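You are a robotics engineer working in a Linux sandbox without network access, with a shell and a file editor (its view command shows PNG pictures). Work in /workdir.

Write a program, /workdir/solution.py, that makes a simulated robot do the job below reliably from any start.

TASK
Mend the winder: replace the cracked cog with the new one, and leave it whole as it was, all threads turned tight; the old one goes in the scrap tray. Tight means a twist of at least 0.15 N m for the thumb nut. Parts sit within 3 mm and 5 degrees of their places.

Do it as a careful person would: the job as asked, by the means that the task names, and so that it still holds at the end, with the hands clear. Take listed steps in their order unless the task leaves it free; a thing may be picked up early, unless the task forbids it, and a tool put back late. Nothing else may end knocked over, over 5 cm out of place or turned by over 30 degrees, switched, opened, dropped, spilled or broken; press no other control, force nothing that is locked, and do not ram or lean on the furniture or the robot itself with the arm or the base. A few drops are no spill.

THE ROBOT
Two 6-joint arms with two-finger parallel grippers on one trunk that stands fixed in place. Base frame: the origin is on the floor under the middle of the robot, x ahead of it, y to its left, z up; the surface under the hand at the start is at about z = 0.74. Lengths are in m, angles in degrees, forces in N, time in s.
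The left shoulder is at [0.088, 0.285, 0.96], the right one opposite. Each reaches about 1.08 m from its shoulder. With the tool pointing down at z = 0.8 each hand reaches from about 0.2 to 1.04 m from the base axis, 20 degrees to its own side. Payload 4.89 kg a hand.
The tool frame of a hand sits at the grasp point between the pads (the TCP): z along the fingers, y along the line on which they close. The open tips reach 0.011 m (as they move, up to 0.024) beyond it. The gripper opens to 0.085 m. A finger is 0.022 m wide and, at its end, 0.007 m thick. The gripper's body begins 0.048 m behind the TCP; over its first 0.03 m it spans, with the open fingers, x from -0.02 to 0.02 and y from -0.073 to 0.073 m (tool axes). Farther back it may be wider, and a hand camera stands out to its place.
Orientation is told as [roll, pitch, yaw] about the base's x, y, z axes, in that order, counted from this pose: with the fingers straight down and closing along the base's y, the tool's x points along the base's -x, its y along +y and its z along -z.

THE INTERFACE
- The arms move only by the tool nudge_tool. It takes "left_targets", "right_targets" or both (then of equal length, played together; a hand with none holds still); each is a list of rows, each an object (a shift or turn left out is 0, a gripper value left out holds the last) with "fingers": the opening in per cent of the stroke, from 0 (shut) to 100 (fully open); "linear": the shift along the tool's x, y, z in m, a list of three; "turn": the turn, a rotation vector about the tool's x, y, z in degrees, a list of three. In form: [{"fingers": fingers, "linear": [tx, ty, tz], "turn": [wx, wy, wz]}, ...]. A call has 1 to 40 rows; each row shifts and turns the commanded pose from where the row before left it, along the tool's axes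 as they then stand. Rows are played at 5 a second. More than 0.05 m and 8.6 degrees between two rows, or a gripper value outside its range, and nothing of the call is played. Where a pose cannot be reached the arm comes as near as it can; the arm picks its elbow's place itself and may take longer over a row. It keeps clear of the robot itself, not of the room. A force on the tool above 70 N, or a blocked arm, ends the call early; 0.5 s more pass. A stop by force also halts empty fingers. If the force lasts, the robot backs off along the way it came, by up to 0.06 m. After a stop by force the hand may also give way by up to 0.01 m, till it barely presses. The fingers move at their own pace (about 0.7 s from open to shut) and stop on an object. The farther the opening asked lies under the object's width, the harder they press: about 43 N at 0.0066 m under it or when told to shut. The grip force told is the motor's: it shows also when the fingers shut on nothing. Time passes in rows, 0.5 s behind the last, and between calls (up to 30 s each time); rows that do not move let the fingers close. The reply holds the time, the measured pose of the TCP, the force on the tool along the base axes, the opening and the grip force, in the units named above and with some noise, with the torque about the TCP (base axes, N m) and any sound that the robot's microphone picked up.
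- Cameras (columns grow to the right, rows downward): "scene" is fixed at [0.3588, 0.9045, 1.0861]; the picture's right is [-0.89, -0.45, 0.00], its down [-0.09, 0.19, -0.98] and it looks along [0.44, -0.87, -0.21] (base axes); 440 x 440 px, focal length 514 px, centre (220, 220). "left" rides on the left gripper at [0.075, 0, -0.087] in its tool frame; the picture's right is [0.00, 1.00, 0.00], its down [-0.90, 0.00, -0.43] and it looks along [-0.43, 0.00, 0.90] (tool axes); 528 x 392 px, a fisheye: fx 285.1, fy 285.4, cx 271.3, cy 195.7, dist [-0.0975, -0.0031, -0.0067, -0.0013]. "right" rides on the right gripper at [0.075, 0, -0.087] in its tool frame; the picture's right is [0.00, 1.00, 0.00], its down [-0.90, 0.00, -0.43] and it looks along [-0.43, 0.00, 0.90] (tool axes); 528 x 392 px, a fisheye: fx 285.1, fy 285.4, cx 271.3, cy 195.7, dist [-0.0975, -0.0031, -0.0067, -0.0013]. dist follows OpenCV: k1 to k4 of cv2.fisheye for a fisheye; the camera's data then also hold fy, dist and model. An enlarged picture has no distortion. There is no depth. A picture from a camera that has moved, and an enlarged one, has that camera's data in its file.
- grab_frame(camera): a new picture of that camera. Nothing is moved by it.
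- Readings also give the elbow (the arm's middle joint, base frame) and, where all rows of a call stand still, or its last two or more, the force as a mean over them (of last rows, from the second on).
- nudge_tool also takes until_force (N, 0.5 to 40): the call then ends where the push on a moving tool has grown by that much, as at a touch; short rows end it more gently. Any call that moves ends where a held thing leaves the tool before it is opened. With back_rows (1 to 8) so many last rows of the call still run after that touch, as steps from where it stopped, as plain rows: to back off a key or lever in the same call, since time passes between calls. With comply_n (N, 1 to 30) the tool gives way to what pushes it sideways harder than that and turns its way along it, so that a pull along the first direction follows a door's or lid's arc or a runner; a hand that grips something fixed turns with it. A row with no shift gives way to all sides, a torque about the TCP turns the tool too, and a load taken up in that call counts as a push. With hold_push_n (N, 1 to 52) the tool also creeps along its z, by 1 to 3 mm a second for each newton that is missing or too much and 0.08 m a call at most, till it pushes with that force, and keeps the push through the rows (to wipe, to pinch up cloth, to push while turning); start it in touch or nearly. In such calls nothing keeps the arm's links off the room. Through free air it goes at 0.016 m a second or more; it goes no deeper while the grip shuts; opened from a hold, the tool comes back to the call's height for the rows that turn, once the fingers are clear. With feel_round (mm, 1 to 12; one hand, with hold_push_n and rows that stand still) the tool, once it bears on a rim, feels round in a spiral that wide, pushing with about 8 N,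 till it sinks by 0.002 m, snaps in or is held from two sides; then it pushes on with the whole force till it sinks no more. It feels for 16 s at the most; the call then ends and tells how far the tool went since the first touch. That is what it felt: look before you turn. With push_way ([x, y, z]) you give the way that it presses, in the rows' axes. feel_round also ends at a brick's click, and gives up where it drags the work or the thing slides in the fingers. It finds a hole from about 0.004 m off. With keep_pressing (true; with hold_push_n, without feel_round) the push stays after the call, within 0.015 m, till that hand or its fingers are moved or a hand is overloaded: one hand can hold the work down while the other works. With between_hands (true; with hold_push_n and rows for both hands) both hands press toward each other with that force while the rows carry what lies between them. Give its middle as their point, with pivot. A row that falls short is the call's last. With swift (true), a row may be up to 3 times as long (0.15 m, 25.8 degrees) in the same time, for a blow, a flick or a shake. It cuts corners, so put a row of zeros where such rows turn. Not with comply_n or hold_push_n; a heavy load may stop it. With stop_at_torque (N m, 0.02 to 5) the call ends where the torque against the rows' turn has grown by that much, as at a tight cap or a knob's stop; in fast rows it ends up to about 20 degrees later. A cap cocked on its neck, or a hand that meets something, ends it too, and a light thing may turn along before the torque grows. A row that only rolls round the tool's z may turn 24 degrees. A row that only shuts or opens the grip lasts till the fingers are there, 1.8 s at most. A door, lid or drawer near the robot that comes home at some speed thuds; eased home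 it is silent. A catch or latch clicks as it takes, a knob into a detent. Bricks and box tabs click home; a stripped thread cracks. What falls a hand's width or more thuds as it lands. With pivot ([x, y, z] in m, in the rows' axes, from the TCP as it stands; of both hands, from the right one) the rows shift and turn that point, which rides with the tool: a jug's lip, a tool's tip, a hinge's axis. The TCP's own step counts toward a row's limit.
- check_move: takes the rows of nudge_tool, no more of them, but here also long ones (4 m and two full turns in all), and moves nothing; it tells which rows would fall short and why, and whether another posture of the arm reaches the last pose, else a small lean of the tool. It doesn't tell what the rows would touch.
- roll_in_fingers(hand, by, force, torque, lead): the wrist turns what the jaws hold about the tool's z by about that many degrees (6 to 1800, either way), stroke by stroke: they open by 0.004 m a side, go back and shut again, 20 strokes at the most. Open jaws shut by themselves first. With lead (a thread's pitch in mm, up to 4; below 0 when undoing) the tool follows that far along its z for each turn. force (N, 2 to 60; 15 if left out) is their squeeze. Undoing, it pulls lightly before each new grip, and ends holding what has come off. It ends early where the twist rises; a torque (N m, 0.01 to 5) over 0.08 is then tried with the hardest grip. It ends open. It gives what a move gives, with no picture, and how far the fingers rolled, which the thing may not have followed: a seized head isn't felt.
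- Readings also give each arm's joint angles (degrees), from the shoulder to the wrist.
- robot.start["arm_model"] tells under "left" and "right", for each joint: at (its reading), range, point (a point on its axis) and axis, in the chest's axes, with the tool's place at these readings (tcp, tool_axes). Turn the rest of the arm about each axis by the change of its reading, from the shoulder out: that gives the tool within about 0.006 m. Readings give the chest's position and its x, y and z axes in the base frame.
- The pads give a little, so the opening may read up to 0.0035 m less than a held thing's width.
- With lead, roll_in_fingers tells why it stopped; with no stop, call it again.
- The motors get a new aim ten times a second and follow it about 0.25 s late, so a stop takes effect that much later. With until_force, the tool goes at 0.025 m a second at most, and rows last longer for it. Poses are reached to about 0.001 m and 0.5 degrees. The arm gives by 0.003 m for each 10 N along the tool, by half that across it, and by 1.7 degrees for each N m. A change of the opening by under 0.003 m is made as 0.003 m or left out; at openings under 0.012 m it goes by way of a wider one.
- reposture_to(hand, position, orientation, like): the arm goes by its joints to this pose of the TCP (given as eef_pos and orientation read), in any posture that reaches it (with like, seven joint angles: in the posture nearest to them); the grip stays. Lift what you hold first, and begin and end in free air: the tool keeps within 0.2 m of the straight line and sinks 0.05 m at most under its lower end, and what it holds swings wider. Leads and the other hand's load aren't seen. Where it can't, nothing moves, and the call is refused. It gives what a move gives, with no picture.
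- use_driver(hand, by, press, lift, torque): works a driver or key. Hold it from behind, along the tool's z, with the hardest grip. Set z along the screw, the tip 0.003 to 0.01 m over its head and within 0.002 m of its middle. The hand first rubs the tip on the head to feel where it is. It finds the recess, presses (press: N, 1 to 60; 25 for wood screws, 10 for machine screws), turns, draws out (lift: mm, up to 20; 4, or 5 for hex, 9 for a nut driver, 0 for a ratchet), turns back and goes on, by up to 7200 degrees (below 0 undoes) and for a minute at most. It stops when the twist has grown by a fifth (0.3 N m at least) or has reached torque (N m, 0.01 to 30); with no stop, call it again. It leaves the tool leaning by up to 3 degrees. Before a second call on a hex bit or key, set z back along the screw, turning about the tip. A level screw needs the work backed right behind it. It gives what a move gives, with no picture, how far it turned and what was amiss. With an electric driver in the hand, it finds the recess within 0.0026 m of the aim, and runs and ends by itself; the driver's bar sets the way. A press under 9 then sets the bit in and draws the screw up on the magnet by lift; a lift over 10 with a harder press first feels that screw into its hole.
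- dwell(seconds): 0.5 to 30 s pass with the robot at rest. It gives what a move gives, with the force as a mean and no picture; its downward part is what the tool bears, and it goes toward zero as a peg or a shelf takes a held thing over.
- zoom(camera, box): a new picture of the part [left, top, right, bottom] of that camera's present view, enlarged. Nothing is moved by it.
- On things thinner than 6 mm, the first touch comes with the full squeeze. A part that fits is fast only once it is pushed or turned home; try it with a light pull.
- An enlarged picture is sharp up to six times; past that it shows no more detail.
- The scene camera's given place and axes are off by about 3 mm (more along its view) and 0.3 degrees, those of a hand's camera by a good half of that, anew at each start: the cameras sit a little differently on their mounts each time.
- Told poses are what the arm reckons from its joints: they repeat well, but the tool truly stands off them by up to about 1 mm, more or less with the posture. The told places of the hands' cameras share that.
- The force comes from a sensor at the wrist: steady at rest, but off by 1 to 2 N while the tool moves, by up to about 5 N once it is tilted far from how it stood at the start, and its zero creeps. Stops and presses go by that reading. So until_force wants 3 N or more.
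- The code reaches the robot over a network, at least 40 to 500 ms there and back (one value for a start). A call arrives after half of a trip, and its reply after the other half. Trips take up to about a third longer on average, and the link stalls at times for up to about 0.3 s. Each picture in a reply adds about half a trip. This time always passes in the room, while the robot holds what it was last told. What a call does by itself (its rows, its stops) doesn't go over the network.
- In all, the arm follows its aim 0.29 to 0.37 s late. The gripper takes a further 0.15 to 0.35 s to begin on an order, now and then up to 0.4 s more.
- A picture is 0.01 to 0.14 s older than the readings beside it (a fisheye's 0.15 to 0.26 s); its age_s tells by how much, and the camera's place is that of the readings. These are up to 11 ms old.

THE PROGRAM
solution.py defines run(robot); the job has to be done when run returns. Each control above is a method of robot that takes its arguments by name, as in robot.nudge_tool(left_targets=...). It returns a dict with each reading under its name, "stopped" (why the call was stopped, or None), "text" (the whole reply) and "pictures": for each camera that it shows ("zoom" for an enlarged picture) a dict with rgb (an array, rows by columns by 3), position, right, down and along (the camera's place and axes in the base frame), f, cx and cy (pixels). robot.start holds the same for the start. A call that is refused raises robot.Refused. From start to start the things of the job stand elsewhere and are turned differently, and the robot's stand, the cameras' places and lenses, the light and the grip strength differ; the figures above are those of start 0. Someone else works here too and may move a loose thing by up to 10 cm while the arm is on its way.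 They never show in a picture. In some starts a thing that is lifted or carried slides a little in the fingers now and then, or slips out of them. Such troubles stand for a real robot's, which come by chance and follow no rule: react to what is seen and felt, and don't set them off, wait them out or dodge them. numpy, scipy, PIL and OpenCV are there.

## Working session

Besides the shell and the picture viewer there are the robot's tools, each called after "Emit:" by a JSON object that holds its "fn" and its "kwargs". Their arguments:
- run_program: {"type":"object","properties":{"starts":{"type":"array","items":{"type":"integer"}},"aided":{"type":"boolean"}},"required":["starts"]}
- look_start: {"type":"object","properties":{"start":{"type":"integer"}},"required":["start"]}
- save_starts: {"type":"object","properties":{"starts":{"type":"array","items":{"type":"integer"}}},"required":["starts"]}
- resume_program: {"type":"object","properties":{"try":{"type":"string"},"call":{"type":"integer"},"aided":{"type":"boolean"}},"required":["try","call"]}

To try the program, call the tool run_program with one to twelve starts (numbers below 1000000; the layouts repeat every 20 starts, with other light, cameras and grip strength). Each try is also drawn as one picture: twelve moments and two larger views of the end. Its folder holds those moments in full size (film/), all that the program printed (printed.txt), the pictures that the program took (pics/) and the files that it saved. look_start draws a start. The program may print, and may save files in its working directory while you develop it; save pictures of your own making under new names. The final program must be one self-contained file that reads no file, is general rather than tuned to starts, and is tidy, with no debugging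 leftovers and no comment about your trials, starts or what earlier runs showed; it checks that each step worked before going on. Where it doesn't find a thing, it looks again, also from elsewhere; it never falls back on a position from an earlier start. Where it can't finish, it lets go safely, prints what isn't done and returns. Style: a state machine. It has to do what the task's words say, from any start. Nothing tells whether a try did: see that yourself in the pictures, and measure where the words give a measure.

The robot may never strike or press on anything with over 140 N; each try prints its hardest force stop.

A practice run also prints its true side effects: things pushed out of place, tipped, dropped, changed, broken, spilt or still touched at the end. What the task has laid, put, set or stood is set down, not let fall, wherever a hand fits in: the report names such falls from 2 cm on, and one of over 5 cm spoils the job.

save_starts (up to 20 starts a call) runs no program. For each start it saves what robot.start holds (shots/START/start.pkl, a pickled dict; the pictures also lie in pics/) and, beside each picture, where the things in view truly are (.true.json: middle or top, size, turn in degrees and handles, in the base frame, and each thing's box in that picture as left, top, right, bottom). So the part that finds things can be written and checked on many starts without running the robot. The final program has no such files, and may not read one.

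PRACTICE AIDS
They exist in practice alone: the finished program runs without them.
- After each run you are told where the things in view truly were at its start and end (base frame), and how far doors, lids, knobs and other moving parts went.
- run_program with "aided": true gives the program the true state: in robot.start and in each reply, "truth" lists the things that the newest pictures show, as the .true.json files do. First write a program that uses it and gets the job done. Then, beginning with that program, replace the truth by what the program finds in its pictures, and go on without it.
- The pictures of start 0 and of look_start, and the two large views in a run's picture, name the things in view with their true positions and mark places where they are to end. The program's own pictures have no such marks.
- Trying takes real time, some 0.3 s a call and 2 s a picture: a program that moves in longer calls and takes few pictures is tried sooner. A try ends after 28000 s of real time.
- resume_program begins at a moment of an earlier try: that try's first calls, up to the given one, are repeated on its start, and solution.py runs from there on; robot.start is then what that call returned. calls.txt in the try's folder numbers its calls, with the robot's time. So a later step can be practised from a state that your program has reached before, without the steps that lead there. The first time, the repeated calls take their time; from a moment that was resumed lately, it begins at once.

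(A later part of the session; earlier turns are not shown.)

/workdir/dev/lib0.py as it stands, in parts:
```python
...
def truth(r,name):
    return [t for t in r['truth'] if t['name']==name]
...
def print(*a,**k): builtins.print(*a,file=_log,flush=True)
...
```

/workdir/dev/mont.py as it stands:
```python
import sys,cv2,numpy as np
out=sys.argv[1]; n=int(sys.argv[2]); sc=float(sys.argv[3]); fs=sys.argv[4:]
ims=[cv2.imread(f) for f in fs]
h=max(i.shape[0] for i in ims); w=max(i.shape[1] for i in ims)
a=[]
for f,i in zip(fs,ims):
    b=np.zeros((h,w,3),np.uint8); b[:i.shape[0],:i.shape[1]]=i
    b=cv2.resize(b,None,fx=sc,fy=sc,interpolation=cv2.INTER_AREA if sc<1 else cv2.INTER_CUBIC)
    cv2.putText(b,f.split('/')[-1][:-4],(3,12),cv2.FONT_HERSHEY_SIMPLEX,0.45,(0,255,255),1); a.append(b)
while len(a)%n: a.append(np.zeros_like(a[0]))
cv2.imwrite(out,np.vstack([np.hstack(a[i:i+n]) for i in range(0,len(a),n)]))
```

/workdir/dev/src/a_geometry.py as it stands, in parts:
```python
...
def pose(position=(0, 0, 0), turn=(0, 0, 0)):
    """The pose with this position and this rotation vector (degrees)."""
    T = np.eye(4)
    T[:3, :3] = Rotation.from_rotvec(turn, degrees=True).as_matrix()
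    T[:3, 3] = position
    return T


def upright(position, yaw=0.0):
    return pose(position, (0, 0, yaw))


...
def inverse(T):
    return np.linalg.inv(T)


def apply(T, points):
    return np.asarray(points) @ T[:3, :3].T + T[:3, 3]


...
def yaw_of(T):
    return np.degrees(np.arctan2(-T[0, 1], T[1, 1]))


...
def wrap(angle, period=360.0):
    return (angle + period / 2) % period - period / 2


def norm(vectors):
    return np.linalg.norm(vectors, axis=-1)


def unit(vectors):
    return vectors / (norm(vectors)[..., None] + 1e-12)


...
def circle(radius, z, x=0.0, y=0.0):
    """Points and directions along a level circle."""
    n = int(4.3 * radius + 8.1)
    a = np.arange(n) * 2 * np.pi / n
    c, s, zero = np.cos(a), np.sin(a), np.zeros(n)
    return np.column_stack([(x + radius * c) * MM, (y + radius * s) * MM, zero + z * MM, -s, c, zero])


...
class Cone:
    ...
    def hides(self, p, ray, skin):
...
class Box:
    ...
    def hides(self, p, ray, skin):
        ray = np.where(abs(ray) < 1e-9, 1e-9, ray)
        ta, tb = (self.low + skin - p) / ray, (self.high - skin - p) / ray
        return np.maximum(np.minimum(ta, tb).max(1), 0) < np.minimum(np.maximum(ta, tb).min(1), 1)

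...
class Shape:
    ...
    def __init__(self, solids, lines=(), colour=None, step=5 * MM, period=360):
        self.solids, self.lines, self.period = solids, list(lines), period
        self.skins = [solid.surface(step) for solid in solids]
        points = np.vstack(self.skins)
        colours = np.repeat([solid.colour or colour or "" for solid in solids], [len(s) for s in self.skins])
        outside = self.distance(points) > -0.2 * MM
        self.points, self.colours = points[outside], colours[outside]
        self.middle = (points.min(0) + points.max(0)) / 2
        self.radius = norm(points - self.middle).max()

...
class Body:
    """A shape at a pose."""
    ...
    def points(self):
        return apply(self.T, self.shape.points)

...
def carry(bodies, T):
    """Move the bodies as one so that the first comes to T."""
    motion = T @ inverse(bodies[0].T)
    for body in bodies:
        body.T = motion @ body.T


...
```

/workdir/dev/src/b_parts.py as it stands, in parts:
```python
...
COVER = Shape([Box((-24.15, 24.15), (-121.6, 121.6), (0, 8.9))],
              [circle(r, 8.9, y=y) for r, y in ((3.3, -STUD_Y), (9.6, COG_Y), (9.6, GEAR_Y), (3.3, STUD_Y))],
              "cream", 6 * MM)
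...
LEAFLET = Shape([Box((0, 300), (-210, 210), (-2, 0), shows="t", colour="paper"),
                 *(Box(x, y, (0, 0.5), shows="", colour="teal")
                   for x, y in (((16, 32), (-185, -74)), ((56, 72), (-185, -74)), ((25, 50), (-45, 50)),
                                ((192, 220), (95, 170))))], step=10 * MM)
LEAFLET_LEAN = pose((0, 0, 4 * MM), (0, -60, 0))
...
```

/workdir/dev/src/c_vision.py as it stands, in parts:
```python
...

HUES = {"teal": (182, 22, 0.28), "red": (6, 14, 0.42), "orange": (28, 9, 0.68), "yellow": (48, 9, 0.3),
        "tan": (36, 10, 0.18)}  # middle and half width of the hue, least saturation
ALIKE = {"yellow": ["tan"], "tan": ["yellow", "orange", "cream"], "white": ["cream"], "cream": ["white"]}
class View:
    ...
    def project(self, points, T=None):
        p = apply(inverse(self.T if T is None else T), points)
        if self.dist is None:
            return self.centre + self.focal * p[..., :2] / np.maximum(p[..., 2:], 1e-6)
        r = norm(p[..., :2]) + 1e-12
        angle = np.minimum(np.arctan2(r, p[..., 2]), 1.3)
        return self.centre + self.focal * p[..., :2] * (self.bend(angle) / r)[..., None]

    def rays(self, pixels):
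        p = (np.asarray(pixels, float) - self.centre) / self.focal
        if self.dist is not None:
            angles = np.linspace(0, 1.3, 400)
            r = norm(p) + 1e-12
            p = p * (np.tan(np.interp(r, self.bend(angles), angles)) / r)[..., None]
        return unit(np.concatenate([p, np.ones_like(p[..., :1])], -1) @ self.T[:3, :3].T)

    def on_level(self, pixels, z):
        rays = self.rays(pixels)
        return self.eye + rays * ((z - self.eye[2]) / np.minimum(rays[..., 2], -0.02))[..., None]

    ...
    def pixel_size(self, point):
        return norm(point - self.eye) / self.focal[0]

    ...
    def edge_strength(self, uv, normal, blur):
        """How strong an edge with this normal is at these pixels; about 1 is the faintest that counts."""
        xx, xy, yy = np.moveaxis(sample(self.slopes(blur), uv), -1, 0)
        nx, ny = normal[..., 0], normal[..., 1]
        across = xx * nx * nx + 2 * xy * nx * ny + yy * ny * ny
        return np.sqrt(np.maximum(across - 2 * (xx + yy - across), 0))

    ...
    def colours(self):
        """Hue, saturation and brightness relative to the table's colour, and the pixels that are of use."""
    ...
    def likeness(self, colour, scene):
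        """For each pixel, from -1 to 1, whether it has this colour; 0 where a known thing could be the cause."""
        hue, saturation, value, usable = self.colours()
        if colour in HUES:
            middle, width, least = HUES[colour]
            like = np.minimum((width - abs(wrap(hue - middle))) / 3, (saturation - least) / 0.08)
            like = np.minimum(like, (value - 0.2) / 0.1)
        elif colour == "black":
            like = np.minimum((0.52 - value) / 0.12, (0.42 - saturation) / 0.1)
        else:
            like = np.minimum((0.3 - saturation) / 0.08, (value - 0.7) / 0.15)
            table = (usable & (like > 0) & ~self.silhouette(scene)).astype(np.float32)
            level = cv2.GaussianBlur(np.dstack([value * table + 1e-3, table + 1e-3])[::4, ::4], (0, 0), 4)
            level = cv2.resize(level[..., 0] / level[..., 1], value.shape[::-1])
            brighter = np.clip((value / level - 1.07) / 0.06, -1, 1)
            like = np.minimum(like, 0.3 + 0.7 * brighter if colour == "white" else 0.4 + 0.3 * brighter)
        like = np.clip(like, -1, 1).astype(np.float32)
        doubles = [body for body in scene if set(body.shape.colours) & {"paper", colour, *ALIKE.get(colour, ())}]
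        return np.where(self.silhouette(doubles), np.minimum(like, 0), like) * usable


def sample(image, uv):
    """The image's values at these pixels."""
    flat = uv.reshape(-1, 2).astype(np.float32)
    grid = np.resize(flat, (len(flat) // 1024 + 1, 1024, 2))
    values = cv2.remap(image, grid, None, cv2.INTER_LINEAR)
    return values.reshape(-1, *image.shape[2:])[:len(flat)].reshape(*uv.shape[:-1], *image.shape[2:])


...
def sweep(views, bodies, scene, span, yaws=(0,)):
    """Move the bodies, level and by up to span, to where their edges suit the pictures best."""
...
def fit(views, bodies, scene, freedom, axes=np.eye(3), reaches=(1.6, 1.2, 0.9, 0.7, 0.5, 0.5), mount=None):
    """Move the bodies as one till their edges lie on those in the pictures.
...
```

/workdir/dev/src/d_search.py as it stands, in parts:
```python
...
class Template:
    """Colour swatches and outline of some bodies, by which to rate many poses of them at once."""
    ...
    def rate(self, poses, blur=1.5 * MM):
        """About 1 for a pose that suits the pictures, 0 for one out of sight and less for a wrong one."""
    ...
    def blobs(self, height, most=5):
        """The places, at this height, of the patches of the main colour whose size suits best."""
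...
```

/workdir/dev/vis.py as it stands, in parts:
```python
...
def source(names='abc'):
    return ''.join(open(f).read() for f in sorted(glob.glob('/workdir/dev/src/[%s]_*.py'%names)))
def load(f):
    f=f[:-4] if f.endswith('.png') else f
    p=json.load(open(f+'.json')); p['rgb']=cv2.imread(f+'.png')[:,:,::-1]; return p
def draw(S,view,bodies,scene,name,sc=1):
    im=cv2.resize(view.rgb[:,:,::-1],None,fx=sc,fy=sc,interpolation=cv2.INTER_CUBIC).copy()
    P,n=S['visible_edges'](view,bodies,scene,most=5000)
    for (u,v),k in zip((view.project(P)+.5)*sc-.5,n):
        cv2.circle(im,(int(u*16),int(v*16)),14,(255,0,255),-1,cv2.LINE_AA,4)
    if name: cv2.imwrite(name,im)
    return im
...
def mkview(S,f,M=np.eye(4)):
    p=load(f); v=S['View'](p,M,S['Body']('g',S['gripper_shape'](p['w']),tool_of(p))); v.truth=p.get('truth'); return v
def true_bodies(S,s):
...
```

```bash
cd /workdir; ls runs; ls out; ls out/sv7; python3 dev/mont.py /tmp/m.png 4 0.9 out/sv7/o0w.png out/sv7/o1w.png out/sv7/o2w.png out/sv7/o3w.png out/sv3/o0w.png out/sv3/o1w.png out/sv3/o2w.png out/sv3/o3w.png; cat dev/e12.py dev/e11.py | head -200
```

```text
002_start0
003_start0
004_start0
005_start0
006_start0
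007_start0
008_start0
009_start0
010_start0
010_start1
010_start2
010_start3
010_start4
010_start5
010_start6
010_start7
011_start1
012_start1
013_start1
014_start1
015_start1
016_start1
017_start0
017_start1
017_start2
017_start3
017_start4
017_start5
017_start6
017_start7
017_start8
017_start9
018_start10
018_start11
018_start12
018_start13
018_start14
018_start15
018_start16
018_start17
018_start18
018_start19
all_left0.png
all_left1.png
all_right0.png
all_right1.png
all_scene0.png
all_scene1.png
dims.json
m.png
m2.png
summ.txt
sv0
sv1
sv10
sv11
sv12
sv13
sv14
sv15
sv16
sv17
sv18
sv19
sv2
sv3
sv4
sv5
sv6
sv7
sv8
sv9
c0w.json
c0w.png
c0z.json
c0z.png
c1w.json
c1w.png
c1z.json
c1z.png
c2w.json
c2w.png
c2z.json
c2z.png
calls.txt
film
film.png
gw.json
gw.png
gz.json
gz.png
log.txt
o0w.json
o0w.png
o1w.json
o1w.png
o2w.json
o2w.png
o3w.json
o3w.png
pics
printed.txt
solution.py
truth.json
def run(robot):
    L=Arm(robot,'left')
    out=[]
    for c,yaw in (([0.6,0.45,0.82],0),([0.7,0.5,0.82],60)):
        c=np.array(c)
        L.go(c,yawR(yaw),fingers=40)
        for i in range(60):
            d=np.round(rng.uniform(-2,2,3)*[1,1,0])*0+np.round(rng.uniform(-2,2,3)*[1,1,0],1)
            r=L.go(c+d*1e-3)
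            out.append([*L.p,*r['left_eef_pos'],*r['left_orientation'],*r['left_joint angles']])
    np.save('lat.npy',np.array(out))
def run(robot):
    L=Arm(robot,'left')
    def pic(n):
        r=robot.grab_frame(camera='left'); save(n,r['pictures']['left']); return r
    def T(name,near=None):
        t=truth(pic('x'),name)
        if near is not None: t.sort(key=lambda a:np.linalg.norm(np.array(a['centre'][:2])-near))
        return np.array(t[0]['centre'][:2])
    def pick(xy,z,yaw,op):
        L.go([*L.p[:2],0.9]); L.go([*xy,0.9],yawR(yaw),fingers=op); L.go([*xy,z]); settle(L,[*xy,z],yawR(yaw)); L.grip(0); L.show('grip')
    def feel(f,w=4):
        r=L.play([{}]*3,hold_push_n=f,feel_round=w); L.sync(r); L.show('feel'); print('   ',extra(r))
    pick([0.541,-0.012],0.784,0,45)
    L.go([0.541,-0.012,0.84]); L.go([0.6535,0.112,0.84]); L.go([0.6535,0.112,0.82],step=0.002,until_force=4); L.show('touch')
    feel(12); tprint(pic('x'),['cog','large gear'])
    L.grip(45)
    pick([0.65,0.46],0.763,-90,80)
    L.go([0.65,0.46,0.84]); L.go([0.651,0.158,0.84]); g=T('large gear'); 
    L.go([g[0]+0.001,g[1]-0.033,0.834]); L.go([*L.p[:2],0.79],step=0.003,until_force=8); L.show('touch')
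    feel(15); tprint(pic('x'),['gear cover','cog','large gear'])
    L.grip(80)
    for k,(xy,y,off) in enumerate([([0.542,0.122],-0.1065,0),([0.542,0.2],0.1065,0.001)]):
        pick(xy,0.7645,0,45); L.go([*xy,0.825]); c=T('gear cover')+[off,y]
        L.go([*c,0.825],yawR(90)); fine(L,[*c,0.822]); L.go([*L.p[:2],0.81],step=0.001,until_force=4); L.show('nut touch')
        ref=pic(f'n{k}'); tprint(ref,['thumb nut'])
        p=L.p.copy()
        for s in range(16):
            z=p[2]-0.0005*s
            if s==0:
                r=L.go([*p[:2],z-0.0015],yawR(-89.9),astep=15,stop_at_torque=0.25)
            else:
                L.grip(0)
                r=L.go([*p[:2],z-0.0005],yawR(-89.9),astep=20 if s<11 else 6,stop_at_torque=0.2)
            L.show(f'stroke {s}'); print('   ',extra(r)[:150])
            if s<3 or s>10: tprint(pic('x'),['thumb nut'])
            if r['stopped']: break
            L.grip(42); L.go([*p[:2],z-0.0005],yawR(0),astep=23); L.go(L.p,yawR(90),astep=23)
        L.play([{}]*3); L.show('still')
        L.grip(42)
    for name,xy,z,yaw,op,y,dz in [('yarn core',[0.511,0.28],0.806,0,80,-0.048,0.054),('crank',[0.531,0.381],0.767,-90,60,0.03,0.055)]:
        pick(xy,z,yaw,op); L.go([*xy,z+dz+0.02]); c=T('gear cover')+[0,y]
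        L.go([*c,z+dz+0.02]); fine(L,[*c,z+dz+0.014])
        for i in range(12):
            L.go(L.p-[0,0,0.002]); L.show('push'); print('   ',extra(L.last)) if extra(L.last) else 0
            if L.last['left_force'][2]>22: break
        tprint(pic('x'),[name])
        L.go([*L.p[:2],z+dz]); L.grip(op); L.go([*L.p[:2],0.93]); tprint(pic('x'),[name,'gear cover'])
```

View /tmp/m.png

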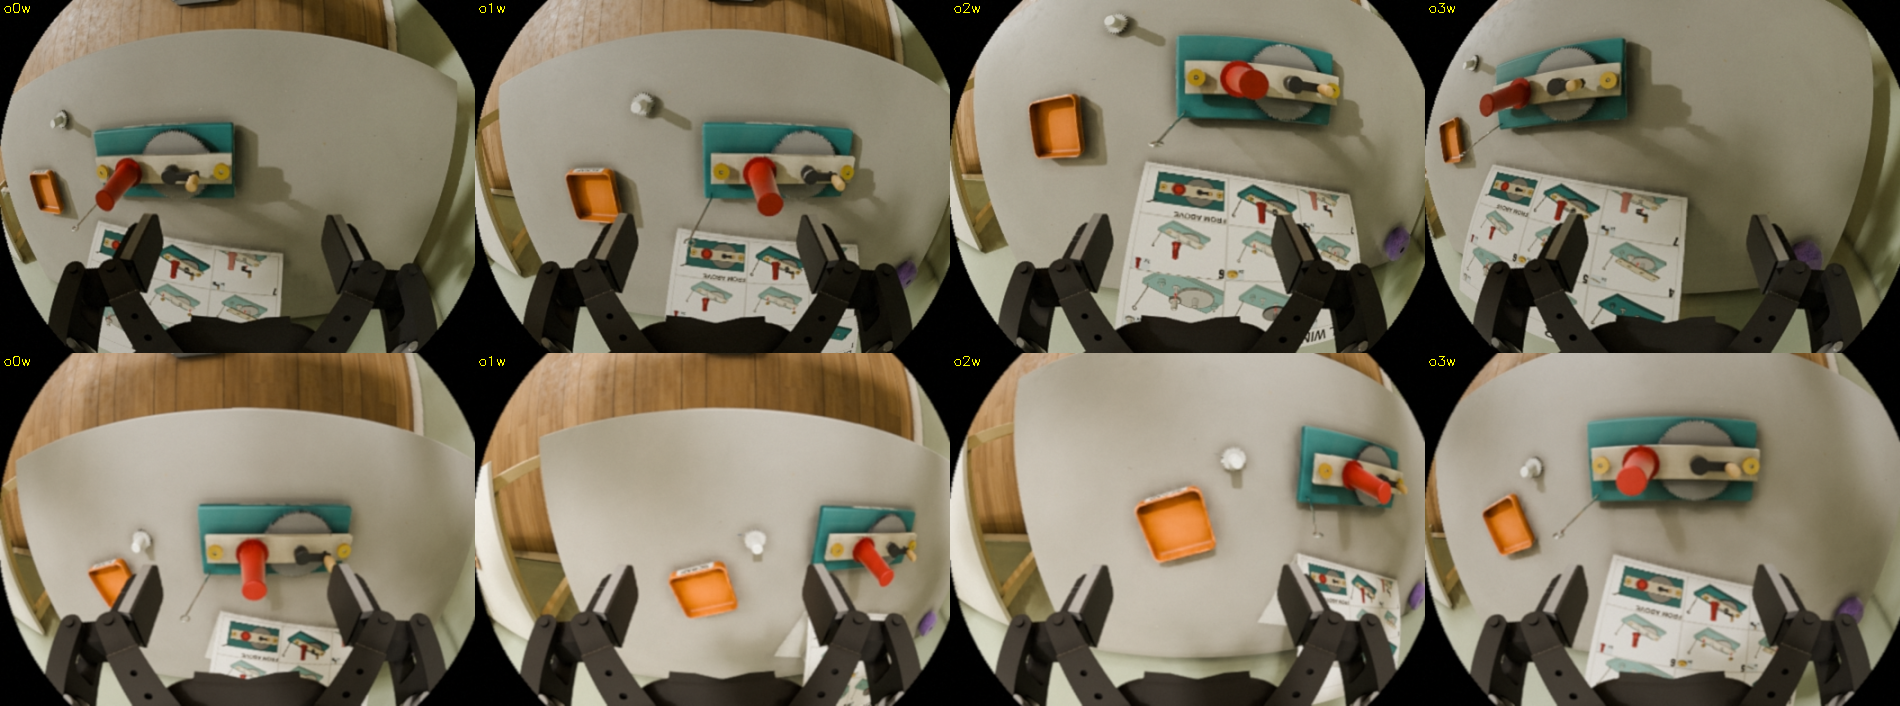

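```bash
cd /workdir; cat > /tmp/t6.py <<'E'
import sys,time; sys.path.insert(0,'dev')
from vis import *
exec(source('abcd')); S=globals()
s=7
bs,tr=true_bodies(S,s); L=list(bs.values()); W=L[:8]
V=[mkview(S,f'out/sv{s}/o{i}w') for i in range(4)]
tm=Template(W,V[:1],[])
print(set(tm.names),[ (n,list(tm.names).count(n)) for n in set(tm.names)])
print(tm.blobs(0.78), tm.rate(W[0].T[None]))
ims=[np.clip((m+1)*127,0,255).astype(np.uint8) for m in tm.maps[0].values()]
print(list(tm.maps[0]))
cv2.imwrite('/tmp/m.png',np.vstack([np.hstack(ims[:3]),np.hstack((ims[3:]+ims)[:3])]))
E
python3 /tmp/t6.py
```

```text
{np.str_('cream'), np.str_('yellow'), np.str_('red'), np.str_('teal'), np.str_('black'), np.str_('tan')} [(np.str_('cream'), 32), (np.str_('yellow'), 42), (np.str_('red'), 56), (np.str_('teal'), 76), (np.str_('black'), 35), (np.str_('tan'), 19)]
[array([0.64999278, 0.07576766, 0.78      ])] [0.42646253]
[np.str_('cream'), np.str_('yellow'), np.str_('red'), np.str_('teal'), np.str_('black'), np.str_('tan')]
```

View /tmp/m.png

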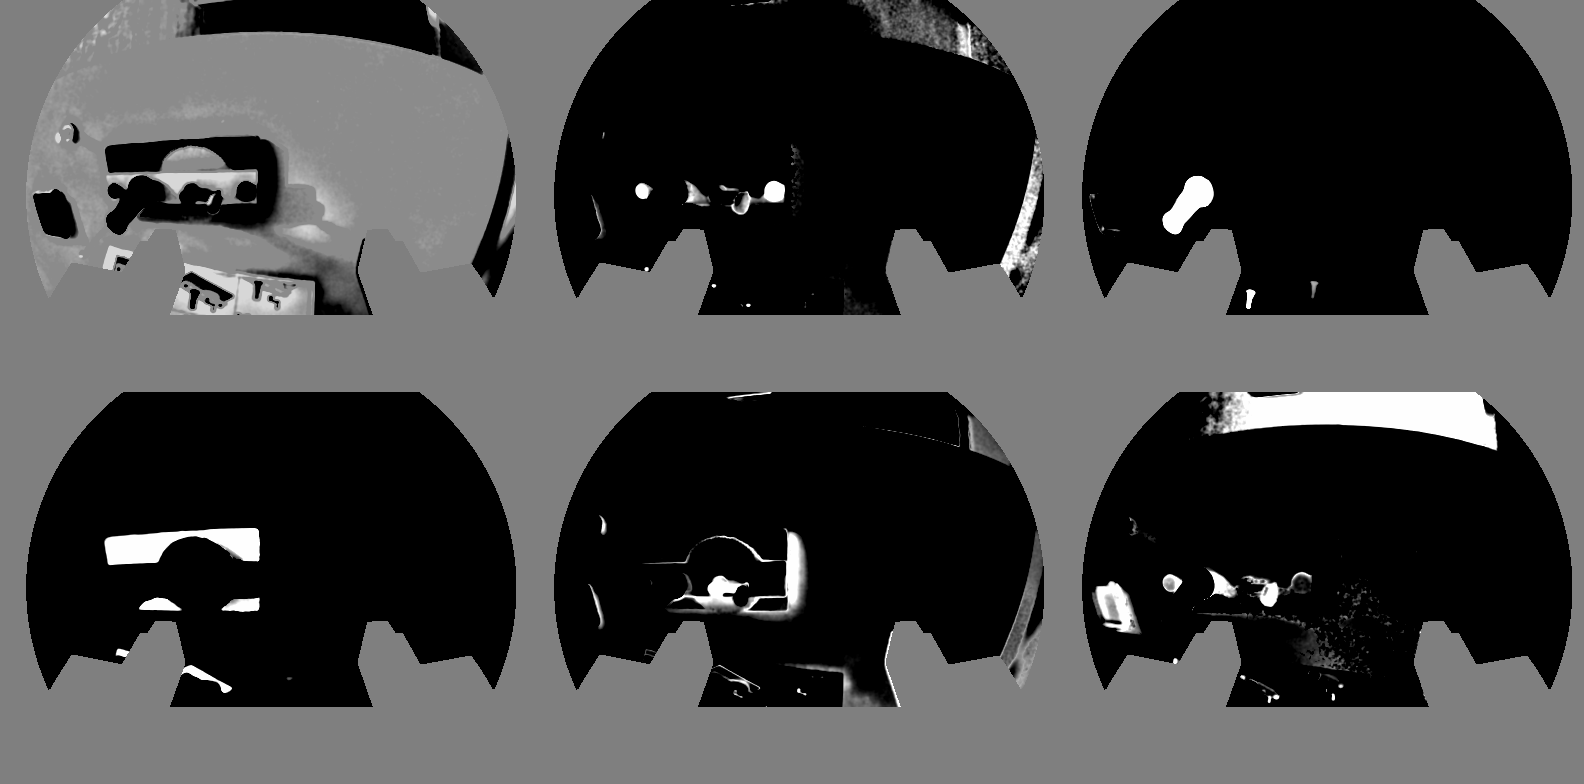

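```bash
cd /workdir; python3 - <<'E'
import json,pickle
tr=json.load(open('out/sv7/truth.json'))
for k,v in tr.items(): print(k,{a:b for a,b in v.items() if a!='box'})
st=pickle.load(open('shots/0/start.pkl','rb'))
print(st.keys()); print(json.dumps(st['arm_model'],default=lambda x:x.tolist())[:2500])
print({k:v for k,v in st['pictures']['left'].items() if k!='rgb'})
E
cat > /tmp/t6.py <<'E'
import sys,time; sys.path.insert(0,'dev')
from vis import *
exec(source('abcd')); S=globals()
ims=[]
for s in (0,3,7,12):
    bs,tr=true_bodies(S,s); L=list(bs.values()); W=L[:8]
    V=[mkview(S,f'out/sv{s}/o{i}w') for i in range(4)]
    t=tr['leaflet']; lf=Body('leaflet',LEAFLET,upright([*t['centre'][:2],0.74],t['yaw']+90)@pose([-0.098,0,0])@LEAFLET_LEAN)
    print(s,[Template([lf],[v],W).rate(lf.T[None])[0].round(2) for v in V])
    for v in V[1:]:
        im=draw(S,v,[lf],W,None)
        for u in v.project(lf.points[lf.shape.colours=='teal']): cv2.circle(im,tuple(u.astype(int)),1,(0,0,255),-1)
        ims.append(im)
cv2.imwrite('/tmp/m.png',np.vstack([np.hstack(ims[i*3:i*3+3]) for i in range(4)]))
E
python3 /tmp/t6.py
```

```text
large gear {'name': 'large gear', 'centre': [0.7, 0.09, 0.785], 'size': [0.119, 0.119, 0.042], 'yaw': -90.0, 'tilt': 0, 'foot_top_z': [0.764, 0.806]}
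cog {'name': 'cog', 'centre': [0.6, -0.173, 0.761], 'size': [0.035, 0.035, 0.042], 'yaw': -151.0, 'tilt': 0, 'foot_top_z': [0.74, 0.782]}
gear cover {'name': 'gear cover', 'centre': [0.7, 0.06, 0.78], 'size': [0.243, 0.048, 0.009], 'yaw': -90.0, 'tilt': 0, 'foot_top_z': [0.776, 0.785]}
yarn core {'name': 'yarn core', 'centre': [0.7, 0.012, 0.841], 'size': [0.052, 0.052, 0.095], 'yaw': -90.0, 'tilt': 0, 'foot_top_z': [0.794, 0.889]}
thumb nut {'name': 'thumb nut', 'centre': [0.7, -0.046, 0.79], 'size': [0.025, 0.025, 0.01], 'yaw': -90.0, 'tilt': 0, 'foot_top_z': [0.785, 0.794]}
crank {'name': 'crank', 'centre': [0.7, 0.107, 0.819], 'size': [0.061, 0.026, 0.048], 'yaw': -90.0, 'tilt': 0, 'foot_top_z': [0.795, 0.843]}
scrap {'name': 'scrap', 'top': [0.769, -0.297, 0.744], 'size': [0.104, 0.104], 'yaw': -90.0}
winder base {'name': 'winder base', 'centre': [0.703, 0.043, 0.811], 'size': [0.284, 0.138, 0.142], 'yaw': -90.0, 'tilt': 0, 'foot_top_z': [0.74, 0.882]}
leaflet {'name': 'leaflet', 'centre': [0.973, 0.061, 0.873], 'size': [0.42, 0.193, 0.265], 'yaw': -100.0, 'tilt': 0, 'foot_top_z': [0.74, 1.005]}
scrap tray {'name': 'scrap tray', 'centre': [0.769, -0.297, 0.752], 'size': [0.11, 0.11, 0.025], 'yaw': -90.0, 'tilt': 0, 'foot_top_z': [0.74, 0.765]}
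dict_keys(['stopped', 'text', 't', 'left_eef_pos', 'left_orientation', 'left_force', 'left_moment', 'left_grip_width', 'left_grip_force', 'left_joint angles', 'left_elbow', 'right_eef_pos', 'right_orientation', 'right_force', 'right_moment', 'right_grip_width', 'right_grip_force', 'right_joint angles', 'right_elbow', 'chest position', 'chest axes', 'pictures', 'arm_model'])
{"left": {"at": [-11.62, -7.33, 0.0, 118.65, 111.4, 89.97, -11.63], "range": [[-170.0, 170.0], [-95.0, 112.0], [0.0, 0.0], [2.0, 164.0], [-66.0, 273.0], [-170.0, 170.0], [-175.0, 175.0]], "point": [[0.06, 0.42, 0.0], [0.0878, 0.2848, 0.0], [0.0878, 0.2848, 0.0], [0.0083, 0.4022, 0.4215], [0.366, 0.4758, 0.279], [0.3916, 0.3514, 0.279], [0.4897, 0.3715, 0.1791]], "axis": [[0.0, 0.0, -1.0], [-0.2014, 0.9795, 0.0], [0.0, 0.0, 0.0], [-0.2014, 0.9795, 0.0], [0.2014, -0.9795, 0.0], [0.9795, 0.2014, 0.0014], [-0.0014, 0.0002, 1.0]], "slides": [false, false, false, false, false, false, false], "tcp": [0.4899, 0.3715, 0.0371], "tool_axes": [[-1.0, 0.0002, -0.0014], [0.0002, 1.0, -0.0002], [0.0014, -0.0002, -1.0]]}, "right": {"at": [27.59, 20.47, 0.0, 79.46, 99.96, 89.96, 27.68], "range": [[-170.0, 170.0], [-95.0, 112.0], [0.0, 0.0], [2.0, 164.0], [-66.0, 273.0], [-170.0, 170.0], [-175.0, 175.0]], "point": [[0.06, -0.42, 0.0], [-0.0039, -0.2977, 0.0], [-0.0039, -0.2977, 0.0], [0.1885, -0.345, 0.3982], [0.5307, -0.1662, 0.3306], [0.4719, -0.0536, 0.3306], [0.5605, -0.0072, 0.2306]], "axis": [[0.0, 0.0, 1.0], [-0.4631, 0.8863, 0.0], [0.0, 0.0, 0.0], [-0.4631, 0.8863, 0.0], [0.4631, -0.8863, 0.0], [-0.8863, -0.4631, -0.0006], [0.0002, 0.001, -1.0]], "slides": [false, false, false, false, false, false, false], "tcp": [0.5605, -0.0071, 0.0886], "tool_axes": [[-1.0, 0.0016, -0.0002], [0.0016, 1.0, 0.001], [0.0002, 0.001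, -1.0]]}}
{'position': array([0.4146, 0.3717, 1.0841]), 'right': array([8.0e-04, 1.0e+00, 1.9e-03]), 'down': array([ 0.9024, -0.0015,  0.431 ]), 'along': array([ 0.431 ,  0.0014, -0.9024]), 'f': 285.1, 'cx': 271.3, 'cy': 195.7, 'fy': 285.4, 'dist': array([-0.0975, -0.0031, -0.0067, -0.0013]), 'model': 'fisheye', 'age_s': 0.235}
0 [np.float64(-0.29), np.float64(0.29), np.float64(0.19), np.float64(0.17)]
3 [np.float64(0.19), np.float64(0.03), np.float64(0.01), np.float64(-0.39)]
7 [np.float64(0.44), np.float64(-0.14), np.float64(0.49), np.float64(0.57)]
12 [np.float64(0.2), np.float64(-0.4), np.float64(0.14), np.float64(-0.09)]
```

View /tmp/m.png

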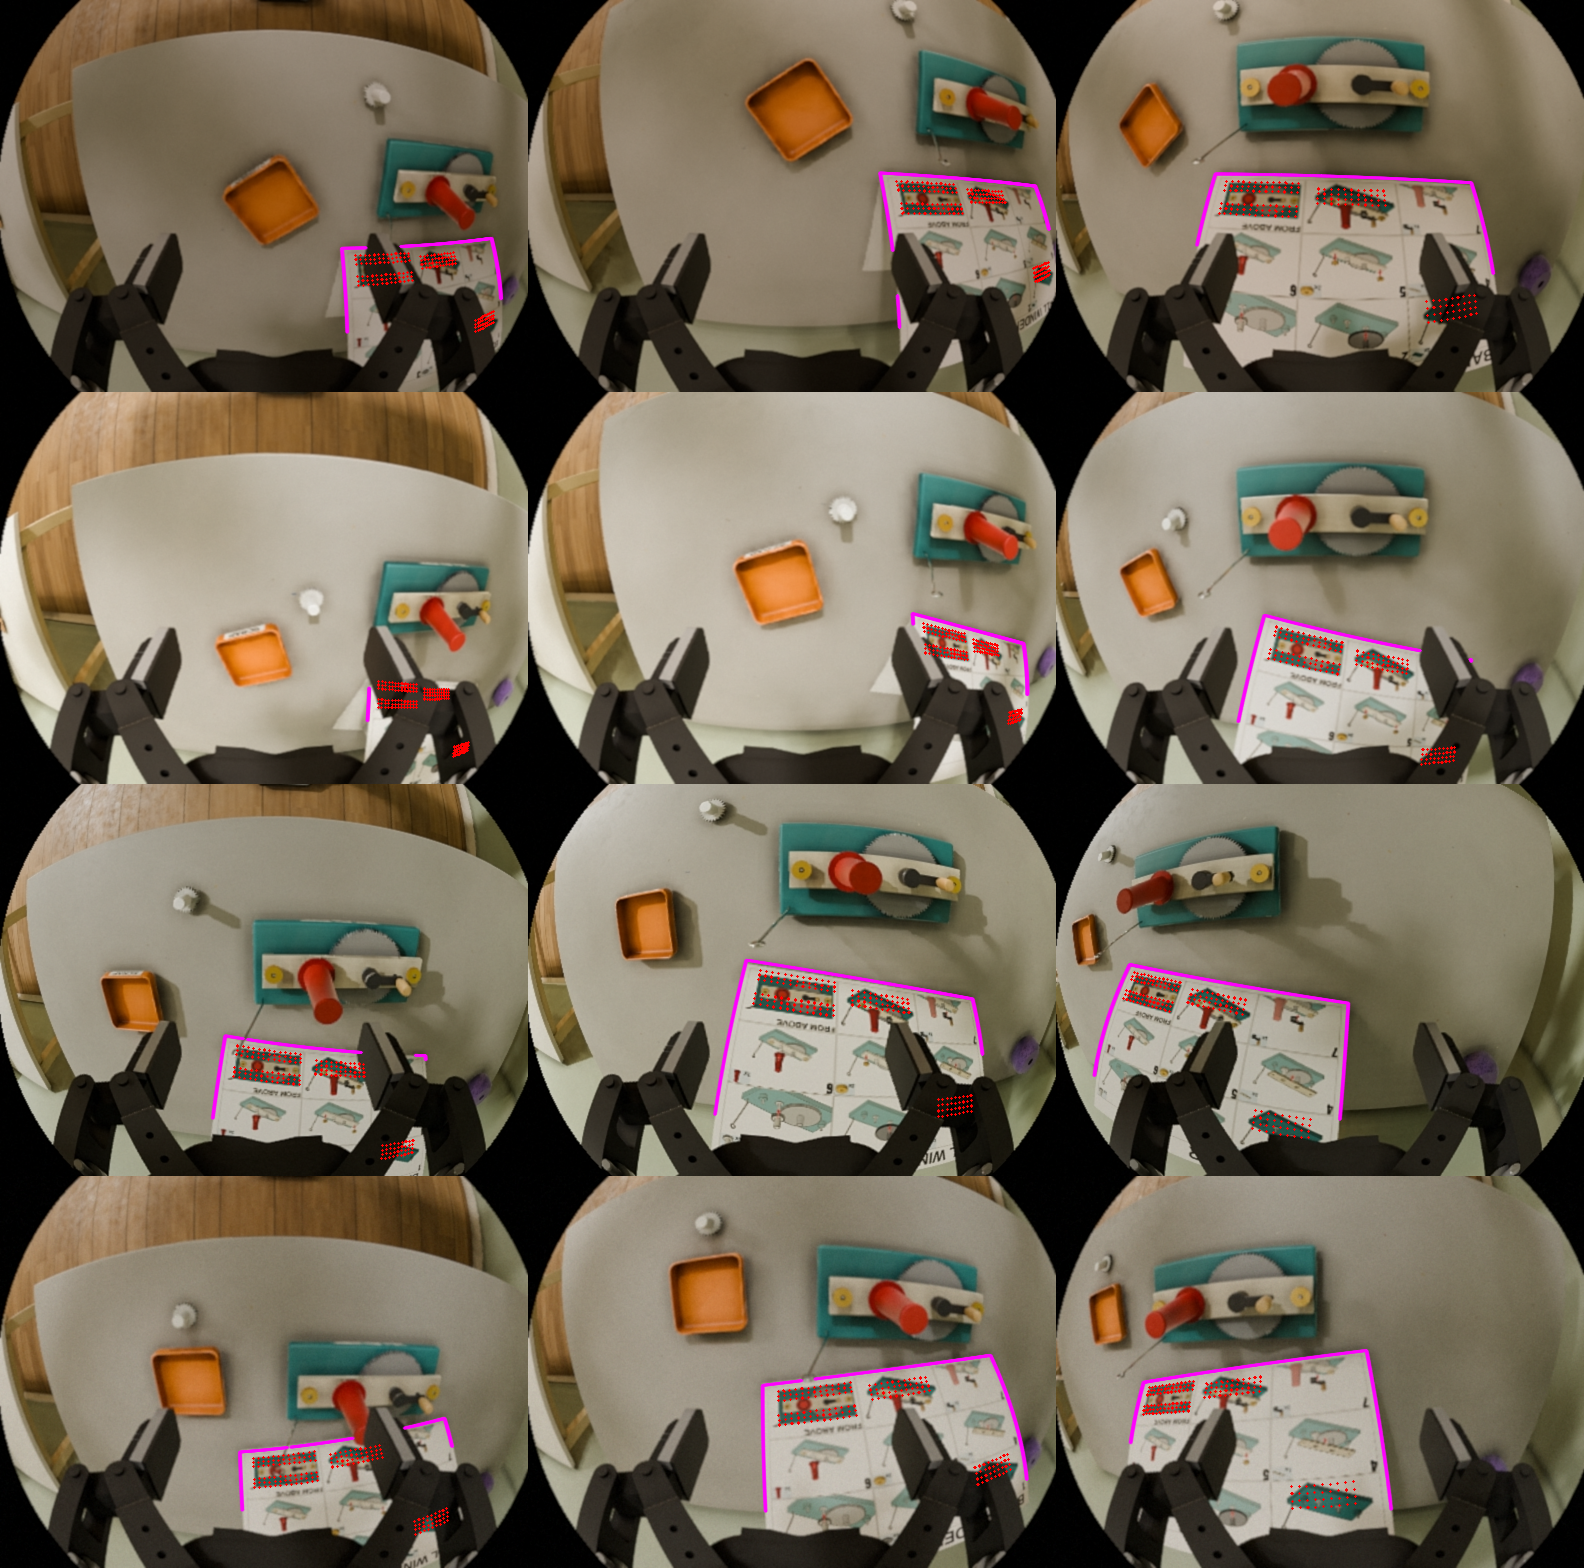

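```bash
cd /workdir; python3 - <<'E'
import re
p='dev/src/c_vision.py'; s=open(p).read()
s=s.replace('''HUES = {"teal": (182, 22, 0.28), "red": (6, 14, 0.42), "orange": (28, 9, 0.68), "yellow": (48, 9, 0.3),
        "tan": (36, 10, 0.18)}  # middle and half width of the hue, least saturation''','''HUES = {"teal": (182, 22, 0.25), "red": (6, 14, 0.42), "orange": (27, 10, 0.5), "yellow": (48, 9, 0.3),
        "tan": (36, 10, 0.18)}  # middle and half width of the hue, least saturation''')
s=s.replace('''        hue, saturation, value, usable = self.colours()
        if colour in HUES:''','''        if colour == "print":
            return np.maximum(self.likeness("teal", scene), 0)
        hue, saturation, value, usable = self.colours()
        if colour in HUES:''')
s=s.replace("like = np.minimum(like, (value - 0.2) / 0.1)","like = np.minimum(like, (value - 0.12) / 0.08)")
open(p,'w').write(s)
p='dev/src/b_parts.py'; s=open(p).read()
s=s.replace('''*(Box(x, y, (0, 0.5), shows="", colour="teal")''','''*(Box(x, y, (0, 0.5), shows="", colour="print")''')
open(p,'w').write(s)
E
cat > dev/src/d_search.py <<'E'
# ---------------------------------------------------------------- searching by colour

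class Template:
    """Colour swatches and outline of some bodies, by which to rate many poses of them at once."""

    def __init__(self, bodies, views, scene):
        self.shape, self.views = bodies[0].shape, views
        self.random = np.random.default_rng(0)
        rows, names = [], []
        for body in bodies:
            shape, T = body.shape, inverse(bodies[0].T) @ body.T
            keep = (shape.colours != "") & (shape.colours != "paper")
            for other in bodies:
                if other is not body:
                    keep &= ~other.hides(body.points, bodies[0].middle + UP)
            rows.append(np.hstack([apply(T, shape.points[keep]), shape.normals(shape.points[keep]) @ T[:3, :3].T]))
            names += list(shape.colours[keep])
        keep = self.random.permutation(len(names))[:260]
        self.swatches, self.names = np.vstack(rows)[keep], np.array(names)[keep]
        self.main = max(sorted(set(names)), key=names.count)
        others = [body for body in scene if body not in bodies]
        self.maps = [{name: view.likeness(name, others) for name in set(names)} for view in views]
        self.outline = None
        if self.shape in (COVER, LEAFLET):
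            edges = self.shape.edges(UP)
            edges = edges[edges[:, 2] > edges[:, 2].max() - 0.2 * MM]
            self.outline = edges[::len(edges) // 150]

    def rate(self, poses, blur=1.5 * MM):
        """About 1 for a pose that suits the pictures, 0 for one out of sight and less for a wrong one."""
        turn, shift = poses[:, :3, :3].transpose(0, 2, 1), poses[:, None, :3, 3]
        points, normals = self.swatches[:, :3] @ turn + shift, self.swatches[:, 3:] @ turn
        merit = np.zeros(len(poses))
        for view, maps in zip(self.views, self.maps):
            facing, uv = np.maximum((unit(view.eye - points) * normals).sum(-1), 0), view.project(points)
            for name, likeness in maps.items():
                mine = self.names == name
                merit += (facing[:, mine] * sample(likeness, uv[:, mine])).sum(1) / (0.25 * len(mine))
            if self.outline is not None:
                line = self.outline[:, :3] @ turn + shift
                uv = view.project(line)
                normal = unit(view.project(line + MM * self.outline[:, 3:] @ turn) - uv)[..., ::-1] * [1, -1]
                strength = view.edge_strength(uv, normal, blur / view.pixel_size(poses[0, :3, 3]))
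                merit += 3 * (strength / (strength + 4) * (sample(view.colours()[3] * 1.0, uv) > 0.5)).mean(1)
        return merit / len(self.views)

    def patches(self):
        """Eye and ray to each of those patches of the main colour whose size suits best."""
        found = []
        for view, maps in zip(self.views, self.maps):
            mask = cv2.morphologyEx((maps[self.main] > 0.3).astype(np.uint8), cv2.MORPH_OPEN, np.ones((3, 3)))
            mask = cv2.morphologyEx(mask, cv2.MORPH_CLOSE, np.ones((5, 5)))
            _, _, stats, centres = cv2.connectedComponentsWithStats(mask)
            for area, centre in zip(stats[1:, cv2.CC_STAT_AREA], centres[1:]):
                place = view.on_level(centre, TABLE_Z + 0.02)
                misfit = abs(np.log(np.sqrt(area) * view.pixel_size(place) / self.shape.radius))
                if misfit < 1.4 and 0.3 < place[0] < 1.2 and abs(place[1]) < 0.75:
                    found.append((misfit, view.eye, view.rays(centre)))
        return [entry[1:] for entry in sorted(found, key=lambda entry: entry[0])[:4 + 2 * len(self.views)]]

    def seeds(self, turns, floors):
        """Poses with these rotations and at these heights that put the body on the patches."""
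        poses, mine = [], self.swatches[self.names == self.main, :3]
        origins = floors - (turns[:, 2] @ self.shape.points.T).min(1)
        for eye, ray in self.patches():
            marks = self.random.choice(mine, len(turns)) - mine.mean(0)
            marks = np.einsum("nij,nj->ni", turns, mine.mean(0) + marks * self.random.random((len(turns), 1)))
            some = np.tile(np.eye(4), (len(turns), 1, 1))
            some[:, :3, :3] = turns
            some[:, :3, 3] = eye + np.outer((origins + marks[:, 2] - eye[2]) / ray[2], ray) - marks
            poses += list(some)
        return np.array(poses)

    def distinct(self, poses, merits, most):
        """The best of the poses that differ from each other."""
        shape = self.shape
        marks = shape.middle + shape.radius / 2 * np.array([[0, 0, 1], [0, 0, -1], [0, shape.period > 90, 0]])
        order = np.argsort(-merits)[:40 * most]
        places, keep = marks @ poses[order, :3, :3].transpose(0, 2, 1) + poses[order, None, :3, 3], []
        for i, place in enumerate(places):
            if len(keep) < most and (norm(places[keep] - place).max(1) > min(shape.radius / 3, 0.012)).all():
                keep.append(i)
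        return poses[order[keep]]

    def climb(self, poses, wander, most):
        """Improve the poses by ever smaller random steps (mm, degrees); returns the best distinct ones."""
        if not len(poses):
            return []
        middle = self.shape.middle
        merits = np.concatenate([self.rate(poses[i:i + 1000], 4 * MM) for i in range(0, len(poses), 1000)])
        poses = self.distinct(poses, merits, 3 * most)
        for scale in np.geomspace(1, 0.12, 14):
            steps = self.random.normal(size=(len(poses) * 40, 6)) * wander * scale
            steps[::40] = 0
            tried = np.repeat(poses, 40, axis=0)
            centres = tried[:, :3, :3] @ middle + tried[:, :3, 3] + steps[:, :3] * MM
            tried[:, :3, :3] = Rotation.from_rotvec(steps[:, 3:], degrees=True).as_matrix() @ tried[:, :3, :3]
            tried[:, :3, 3] = centres - tried[:, :3, :3] @ middle
            merits = self.rate(tried, (1 + 3 * scale) * MM).reshape(-1, 40)
            poses = tried[np.arange(len(poses)) * 40 + merits.argmax(1)]
        poses = self.distinct(poses, merits.max(1), most)
        return list(poses[self.rate(poses) > 0.08])


def find_standing(bodies, views, scene):
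    """Poses at which the pictures may show the bodies standing on the table, the likeliest first."""
    template, reach = Template(bodies, views, scene), bodies[0].shape.radius / MM / 6
    turns = Rotation.from_rotvec(np.outer(np.linspace(0, 2 * np.pi, 500), UP)).as_matrix()
    return template.climb(template.seeds(turns, TABLE_Z), np.array([reach, reach, 0, 0, 0, 8]), 3)


def find_leaflet(leaflet, views, scene):
    """Poses at which the pictures may show the leaflet on its stand."""
    template = Template([leaflet], views, scene)
    turns = np.array([(upright((0, 0, 0), yaw) @ LEAFLET_LEAN)[:3, :3] for yaw in np.linspace(-30, 30, 600)])
    return template.climb(template.seeds(turns, TABLE_Z + 3 * MM), np.array([12, 12, 0, 0, 0, 4]), 3)


E
cat > /tmp/t5.py <<'E'
import sys,time; sys.path.insert(0,'dev')
from vis import *
exec(source('abcd')); S=globals()
for s in map(int,sys.argv[1:]):
    bs,tr=true_bodies(S,s); L=list(bs.values()); W=L[:8]
    V=[mkview(S,f'out/sv{s}/o{i}w') for i in range(4)]
    out=f'{s:2d}'
    def err(T,T0,p=360): return f'({(T[0,3]-T0[0,3])*1e3:3.0f},{(T[1,3]-T0[1,3])*1e3:3.0f},{wrap(yaw_of(T)-yaw_of(T0),p):3.0f})'
    def rank(bodies,ps,sc):
        res=[]
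        for T in ps:
            carry(bodies,T); sweep(V,bodies,sc,0.008); sh=fit(V,bodies,sc,[8,8,0,0,0,5],reaches=(6,4,3,2,1.5)); res.append((Template(bodies,V,sc).rate(bodies[0].T[None])[0],sh,bodies[0].T))
        carry(bodies,max(res,key=lambda r:r[0]+r[1])[2])
        return ' '.join(f'{a:.2f}/{b:.2f}' for a,b,_ in res)
    t=time.time(); T0=W[0].T
    r=rank(W,find_standing(W,V,[]),[]); out+=' W '+err(W[0].T,T0)+r
    lf=Body('leaflet',LEAFLET); r=rank([lf],find_leaflet(lf,V,W),W); T=lf.T
    c=apply(upright(T[:3,3],yaw_of(T)),[0.098,0,0])[:2]-tr['leaflet']['centre'][:2]; out+=f' L({c[0]*1e3:3.0f},{c[1]*1e3:3.0f},{yaw_of(T)-tr["leaflet"]["yaw"]-90:3.0f})'+r
    sc=W+[lf]
    for n,p in (('tray',90),('new',15)):
        b=bs[n]; T0=b.T; r=rank([b],find_standing([b],V,sc),sc)
        out+=f' {n} '+err(b.T,T0,p)+r; sc=sc+[b]
    print(out,f'{time.time()-t:.0f}s',flush=True)
E
export OMP_NUM_THREADS=1; (python3 /tmp/t5.py $(seq 0 9) > /tmp/a.txt 2>&1 & python3 /tmp/t5.py $(seq 10 19) > /tmp/b.txt 2>&1; wait); cat /tmp/a.txt /tmp/b.txt
```

```text
Traceback (most recent call last):
  File "/tmp/t5.py", line 17, in <module>
    lf=Body('leaflet',LEAFLET); r=rank([lf],find_leaflet(lf,V,W),W); T=lf.T
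                                  ~~~~^^^^^^^^^^^^^^^^^^^^^^^^^^^^^
  File "/tmp/t5.py", line 13, in rank
    carry(bodies,max(res,key=lambda r:r[0]+r[1])[2])
                 ~~~^^^^^^^^^^^^^^^^^^^^^^^^^^^^
ValueError: max() iterable argument is empty
Traceback (most recent call last):
  File "/tmp/t5.py", line 17, in <module>
    lf=Body('leaflet',LEAFLET); r=rank([lf],find_leaflet(lf,V,W),W); T=lf.T
                                  ~~~~^^^^^^^^^^^^^^^^^^^^^^^^^^^^^
  File "/tmp/t5.py", line 13, in rank
    carry(bodies,max(res,key=lambda r:r[0]+r[1])[2])
                 ~~~^^^^^^^^^^^^^^^^^^^^^^^^^^^^
ValueError: max() iterable argument is empty
```

```bash
cd /workdir; python3 - <<'E'
p='dev/src/a_geometry.py'; s=open(p).read()
s=s.replace("self.solids, self.lines, self.period = solids, list(lines), period","self.solids, self.lines, self.step, self.period = solids, list(lines), step, period")
open(p,'w').write(s)
p='dev/src/d_search.py'; s=open(p).read()
s=s.replace('''        self.main = max(sorted(set(names)), key=names.count)
''','''        self.main = max(sorted(set(names)), key=names.count)
        self.size = self.shape.step * np.sqrt(names.count(self.main) / 5)
''')
s=s.replace("view.pixel_size(place) / self.shape.radius))","view.pixel_size(place) / self.size))")
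s=s.replace("misfit < 1.4","misfit < 1.2")
s=s.replace('''            marks = self.random.choice(mine, len(turns)) - mine.mean(0)
            marks = np.einsum("nij,nj->ni", turns, mine.mean(0) + marks * self.random.random((len(turns), 1)))
''','''            marks = self.random.choice(mine, len(turns))
            marks[::2] = mine.mean(0)
            marks = np.einsum("nij,nj->ni", turns, marks)
''')
open(p,'w').write(s)
E
export OMP_NUM_THREADS=1; (python3 /tmp/t5.py $(seq 0 9) > /tmp/a.txt 2>&1 & python3 /tmp/t5.py $(seq 10 19) > /tmp/b.txt 2>&1; wait); cat /tmp/a.txt /tmp/b.txt
```

```text
 0 W (  0,  1,  0)0.58/0.47 L(  1,  2, -0)1.34/0.90 tray (  0,  2, -0)1.19/0.43 new (  0,  2, -6)0.76/0.39 11s
Traceback (most recent call last):
  File "/tmp/t5.py", line 16, in <module>
    r=rank(W,find_standing(W,V,[]),[]); out+=' W '+err(W[0].T,T0)+r
  File "/tmp/t5.py", line 13, in rank
    carry(bodies,max(res,key=lambda r:r[0]+r[1])[2])
                 ~~~^^^^^^^^^^^^^^^^^^^^^^^^^^^^
ValueError: max() iterable argument is empty
10 W (  1,  2, -0)0.60/0.72 L(  1,  2, -0)1.63/0.96 tray ( -0,  2, -1)1.21/0.58 new (  0,  2, -3)0.29/0.45 13s
11 W ( -2, -2, -0)0.58/0.55 L( -3, -1, -0)0.67/0.92 tray (  0,  1, -1)0.90/0.49 new ( -1, -2, -4)0.39/0.44 9s
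12 W ( -4, -0,  0)0.66/0.50 L( -3,  1, -0)1.40/0.90 0.92/0.46 tray (  0,  2, -1)1.06/0.51 new ( -2, -0, -2)0.27/0.44 12s
13 W ( -2,  0,  0)0.48/0.65 L( -2,  1,  0)1.73/0.98 tray ( -1,  4,  0)0.69/0.50 new ( -2,  0,  3)0.45/0.44 14s
14 W ( -2, -2, -0)0.69/0.59 0.38/0.31 L( -0, -1,  1)1.53/0.81 tray ( -2,  0, -1)0.78/0.53 new ( -2, -2,  2)0.55/0.46 14s
15 W (  1,  2,  0)0.63/0.53 L(  1,  3, -0)1.45/0.80 tray (  1, 10, -1)0.72/0.50 new (  2,  3, -2)0.28/0.34 12s
16 W (  3,  3,  0)0.52/0.60 L(  3,  4, -0)1.31/0.89 tray (  3,  5, -1)0.79/0.51 new (243,378, -6)0.24/0.10 13s
17 W ( -1, -1,  0)0.63/0.60 L( -1, -0,  0)1.45/0.95 tray ( -0,  1, -1)1.13/0.43 new ( -2, -0, -5)0.87/0.44 14s
18 W ( -2,  2,  0)0.63/0.62 L( -0,  3,  0)1.23/0.83 tray ( -1,  4, -1)0.91/0.50 new ( -2, -0,  6)0.61/0.45 13s
19 W (  2, -3,  0)0.49/0.64 L(  2, -3, -0)1.50/0.98 tray (  2, -1, -0)1.08/0.48 new (  1, -3,  1)0.43/0.44 12s
```

```bash
cd /workdir; cat > /tmp/t6.py <<'E'
import sys,time; sys.path.insert(0,'dev')
from vis import *
exec(source('abcd')); S=globals()
s=1
bs,tr=true_bodies(S,s); L=list(bs.values()); W=L[:8]
V=[mkview(S,f'out/sv{s}/o{i}w') for i in range(4)]
tm=Template(W,V,[])
print(tm.main,tm.size,len(tm.patches()), tm.rate(W[0].T[None]))
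g=lambda m:cv2.cvtColor(np.clip((m+1)*127,0,255).astype(np.uint8),cv2.COLOR_GRAY2BGR)
rows=[np.hstack([v.rgb[:,:,::-1] for v in V]),np.hstack([g(m['teal']) for m in tm.maps])]
s=16
bs,tr=true_bodies(S,s); L=list(bs.values()); W=L[:8]
V=[mkview(S,f'out/sv{s}/o{i}w') for i in range(4)]
tm=Template([bs['new']],V,W)
print(tm.main,tm.size,len(tm.patches()), tm.rate(bs['new'].T[None]))
rows+=[np.hstack([v.rgb[:,:,::-1] for v in V]),np.hstack([g(m['white']) for m in tm.maps])]
cv2.imwrite('/tmp/m.png',cv2.resize(np.vstack(rows),None,fx=.9,fy=.9))
E
python3 /tmp/t6.py
```

```text
teal 0.12673673500607469 6 [0.34124946]
white 0.043303579528717946 12 [0.19198569]
```

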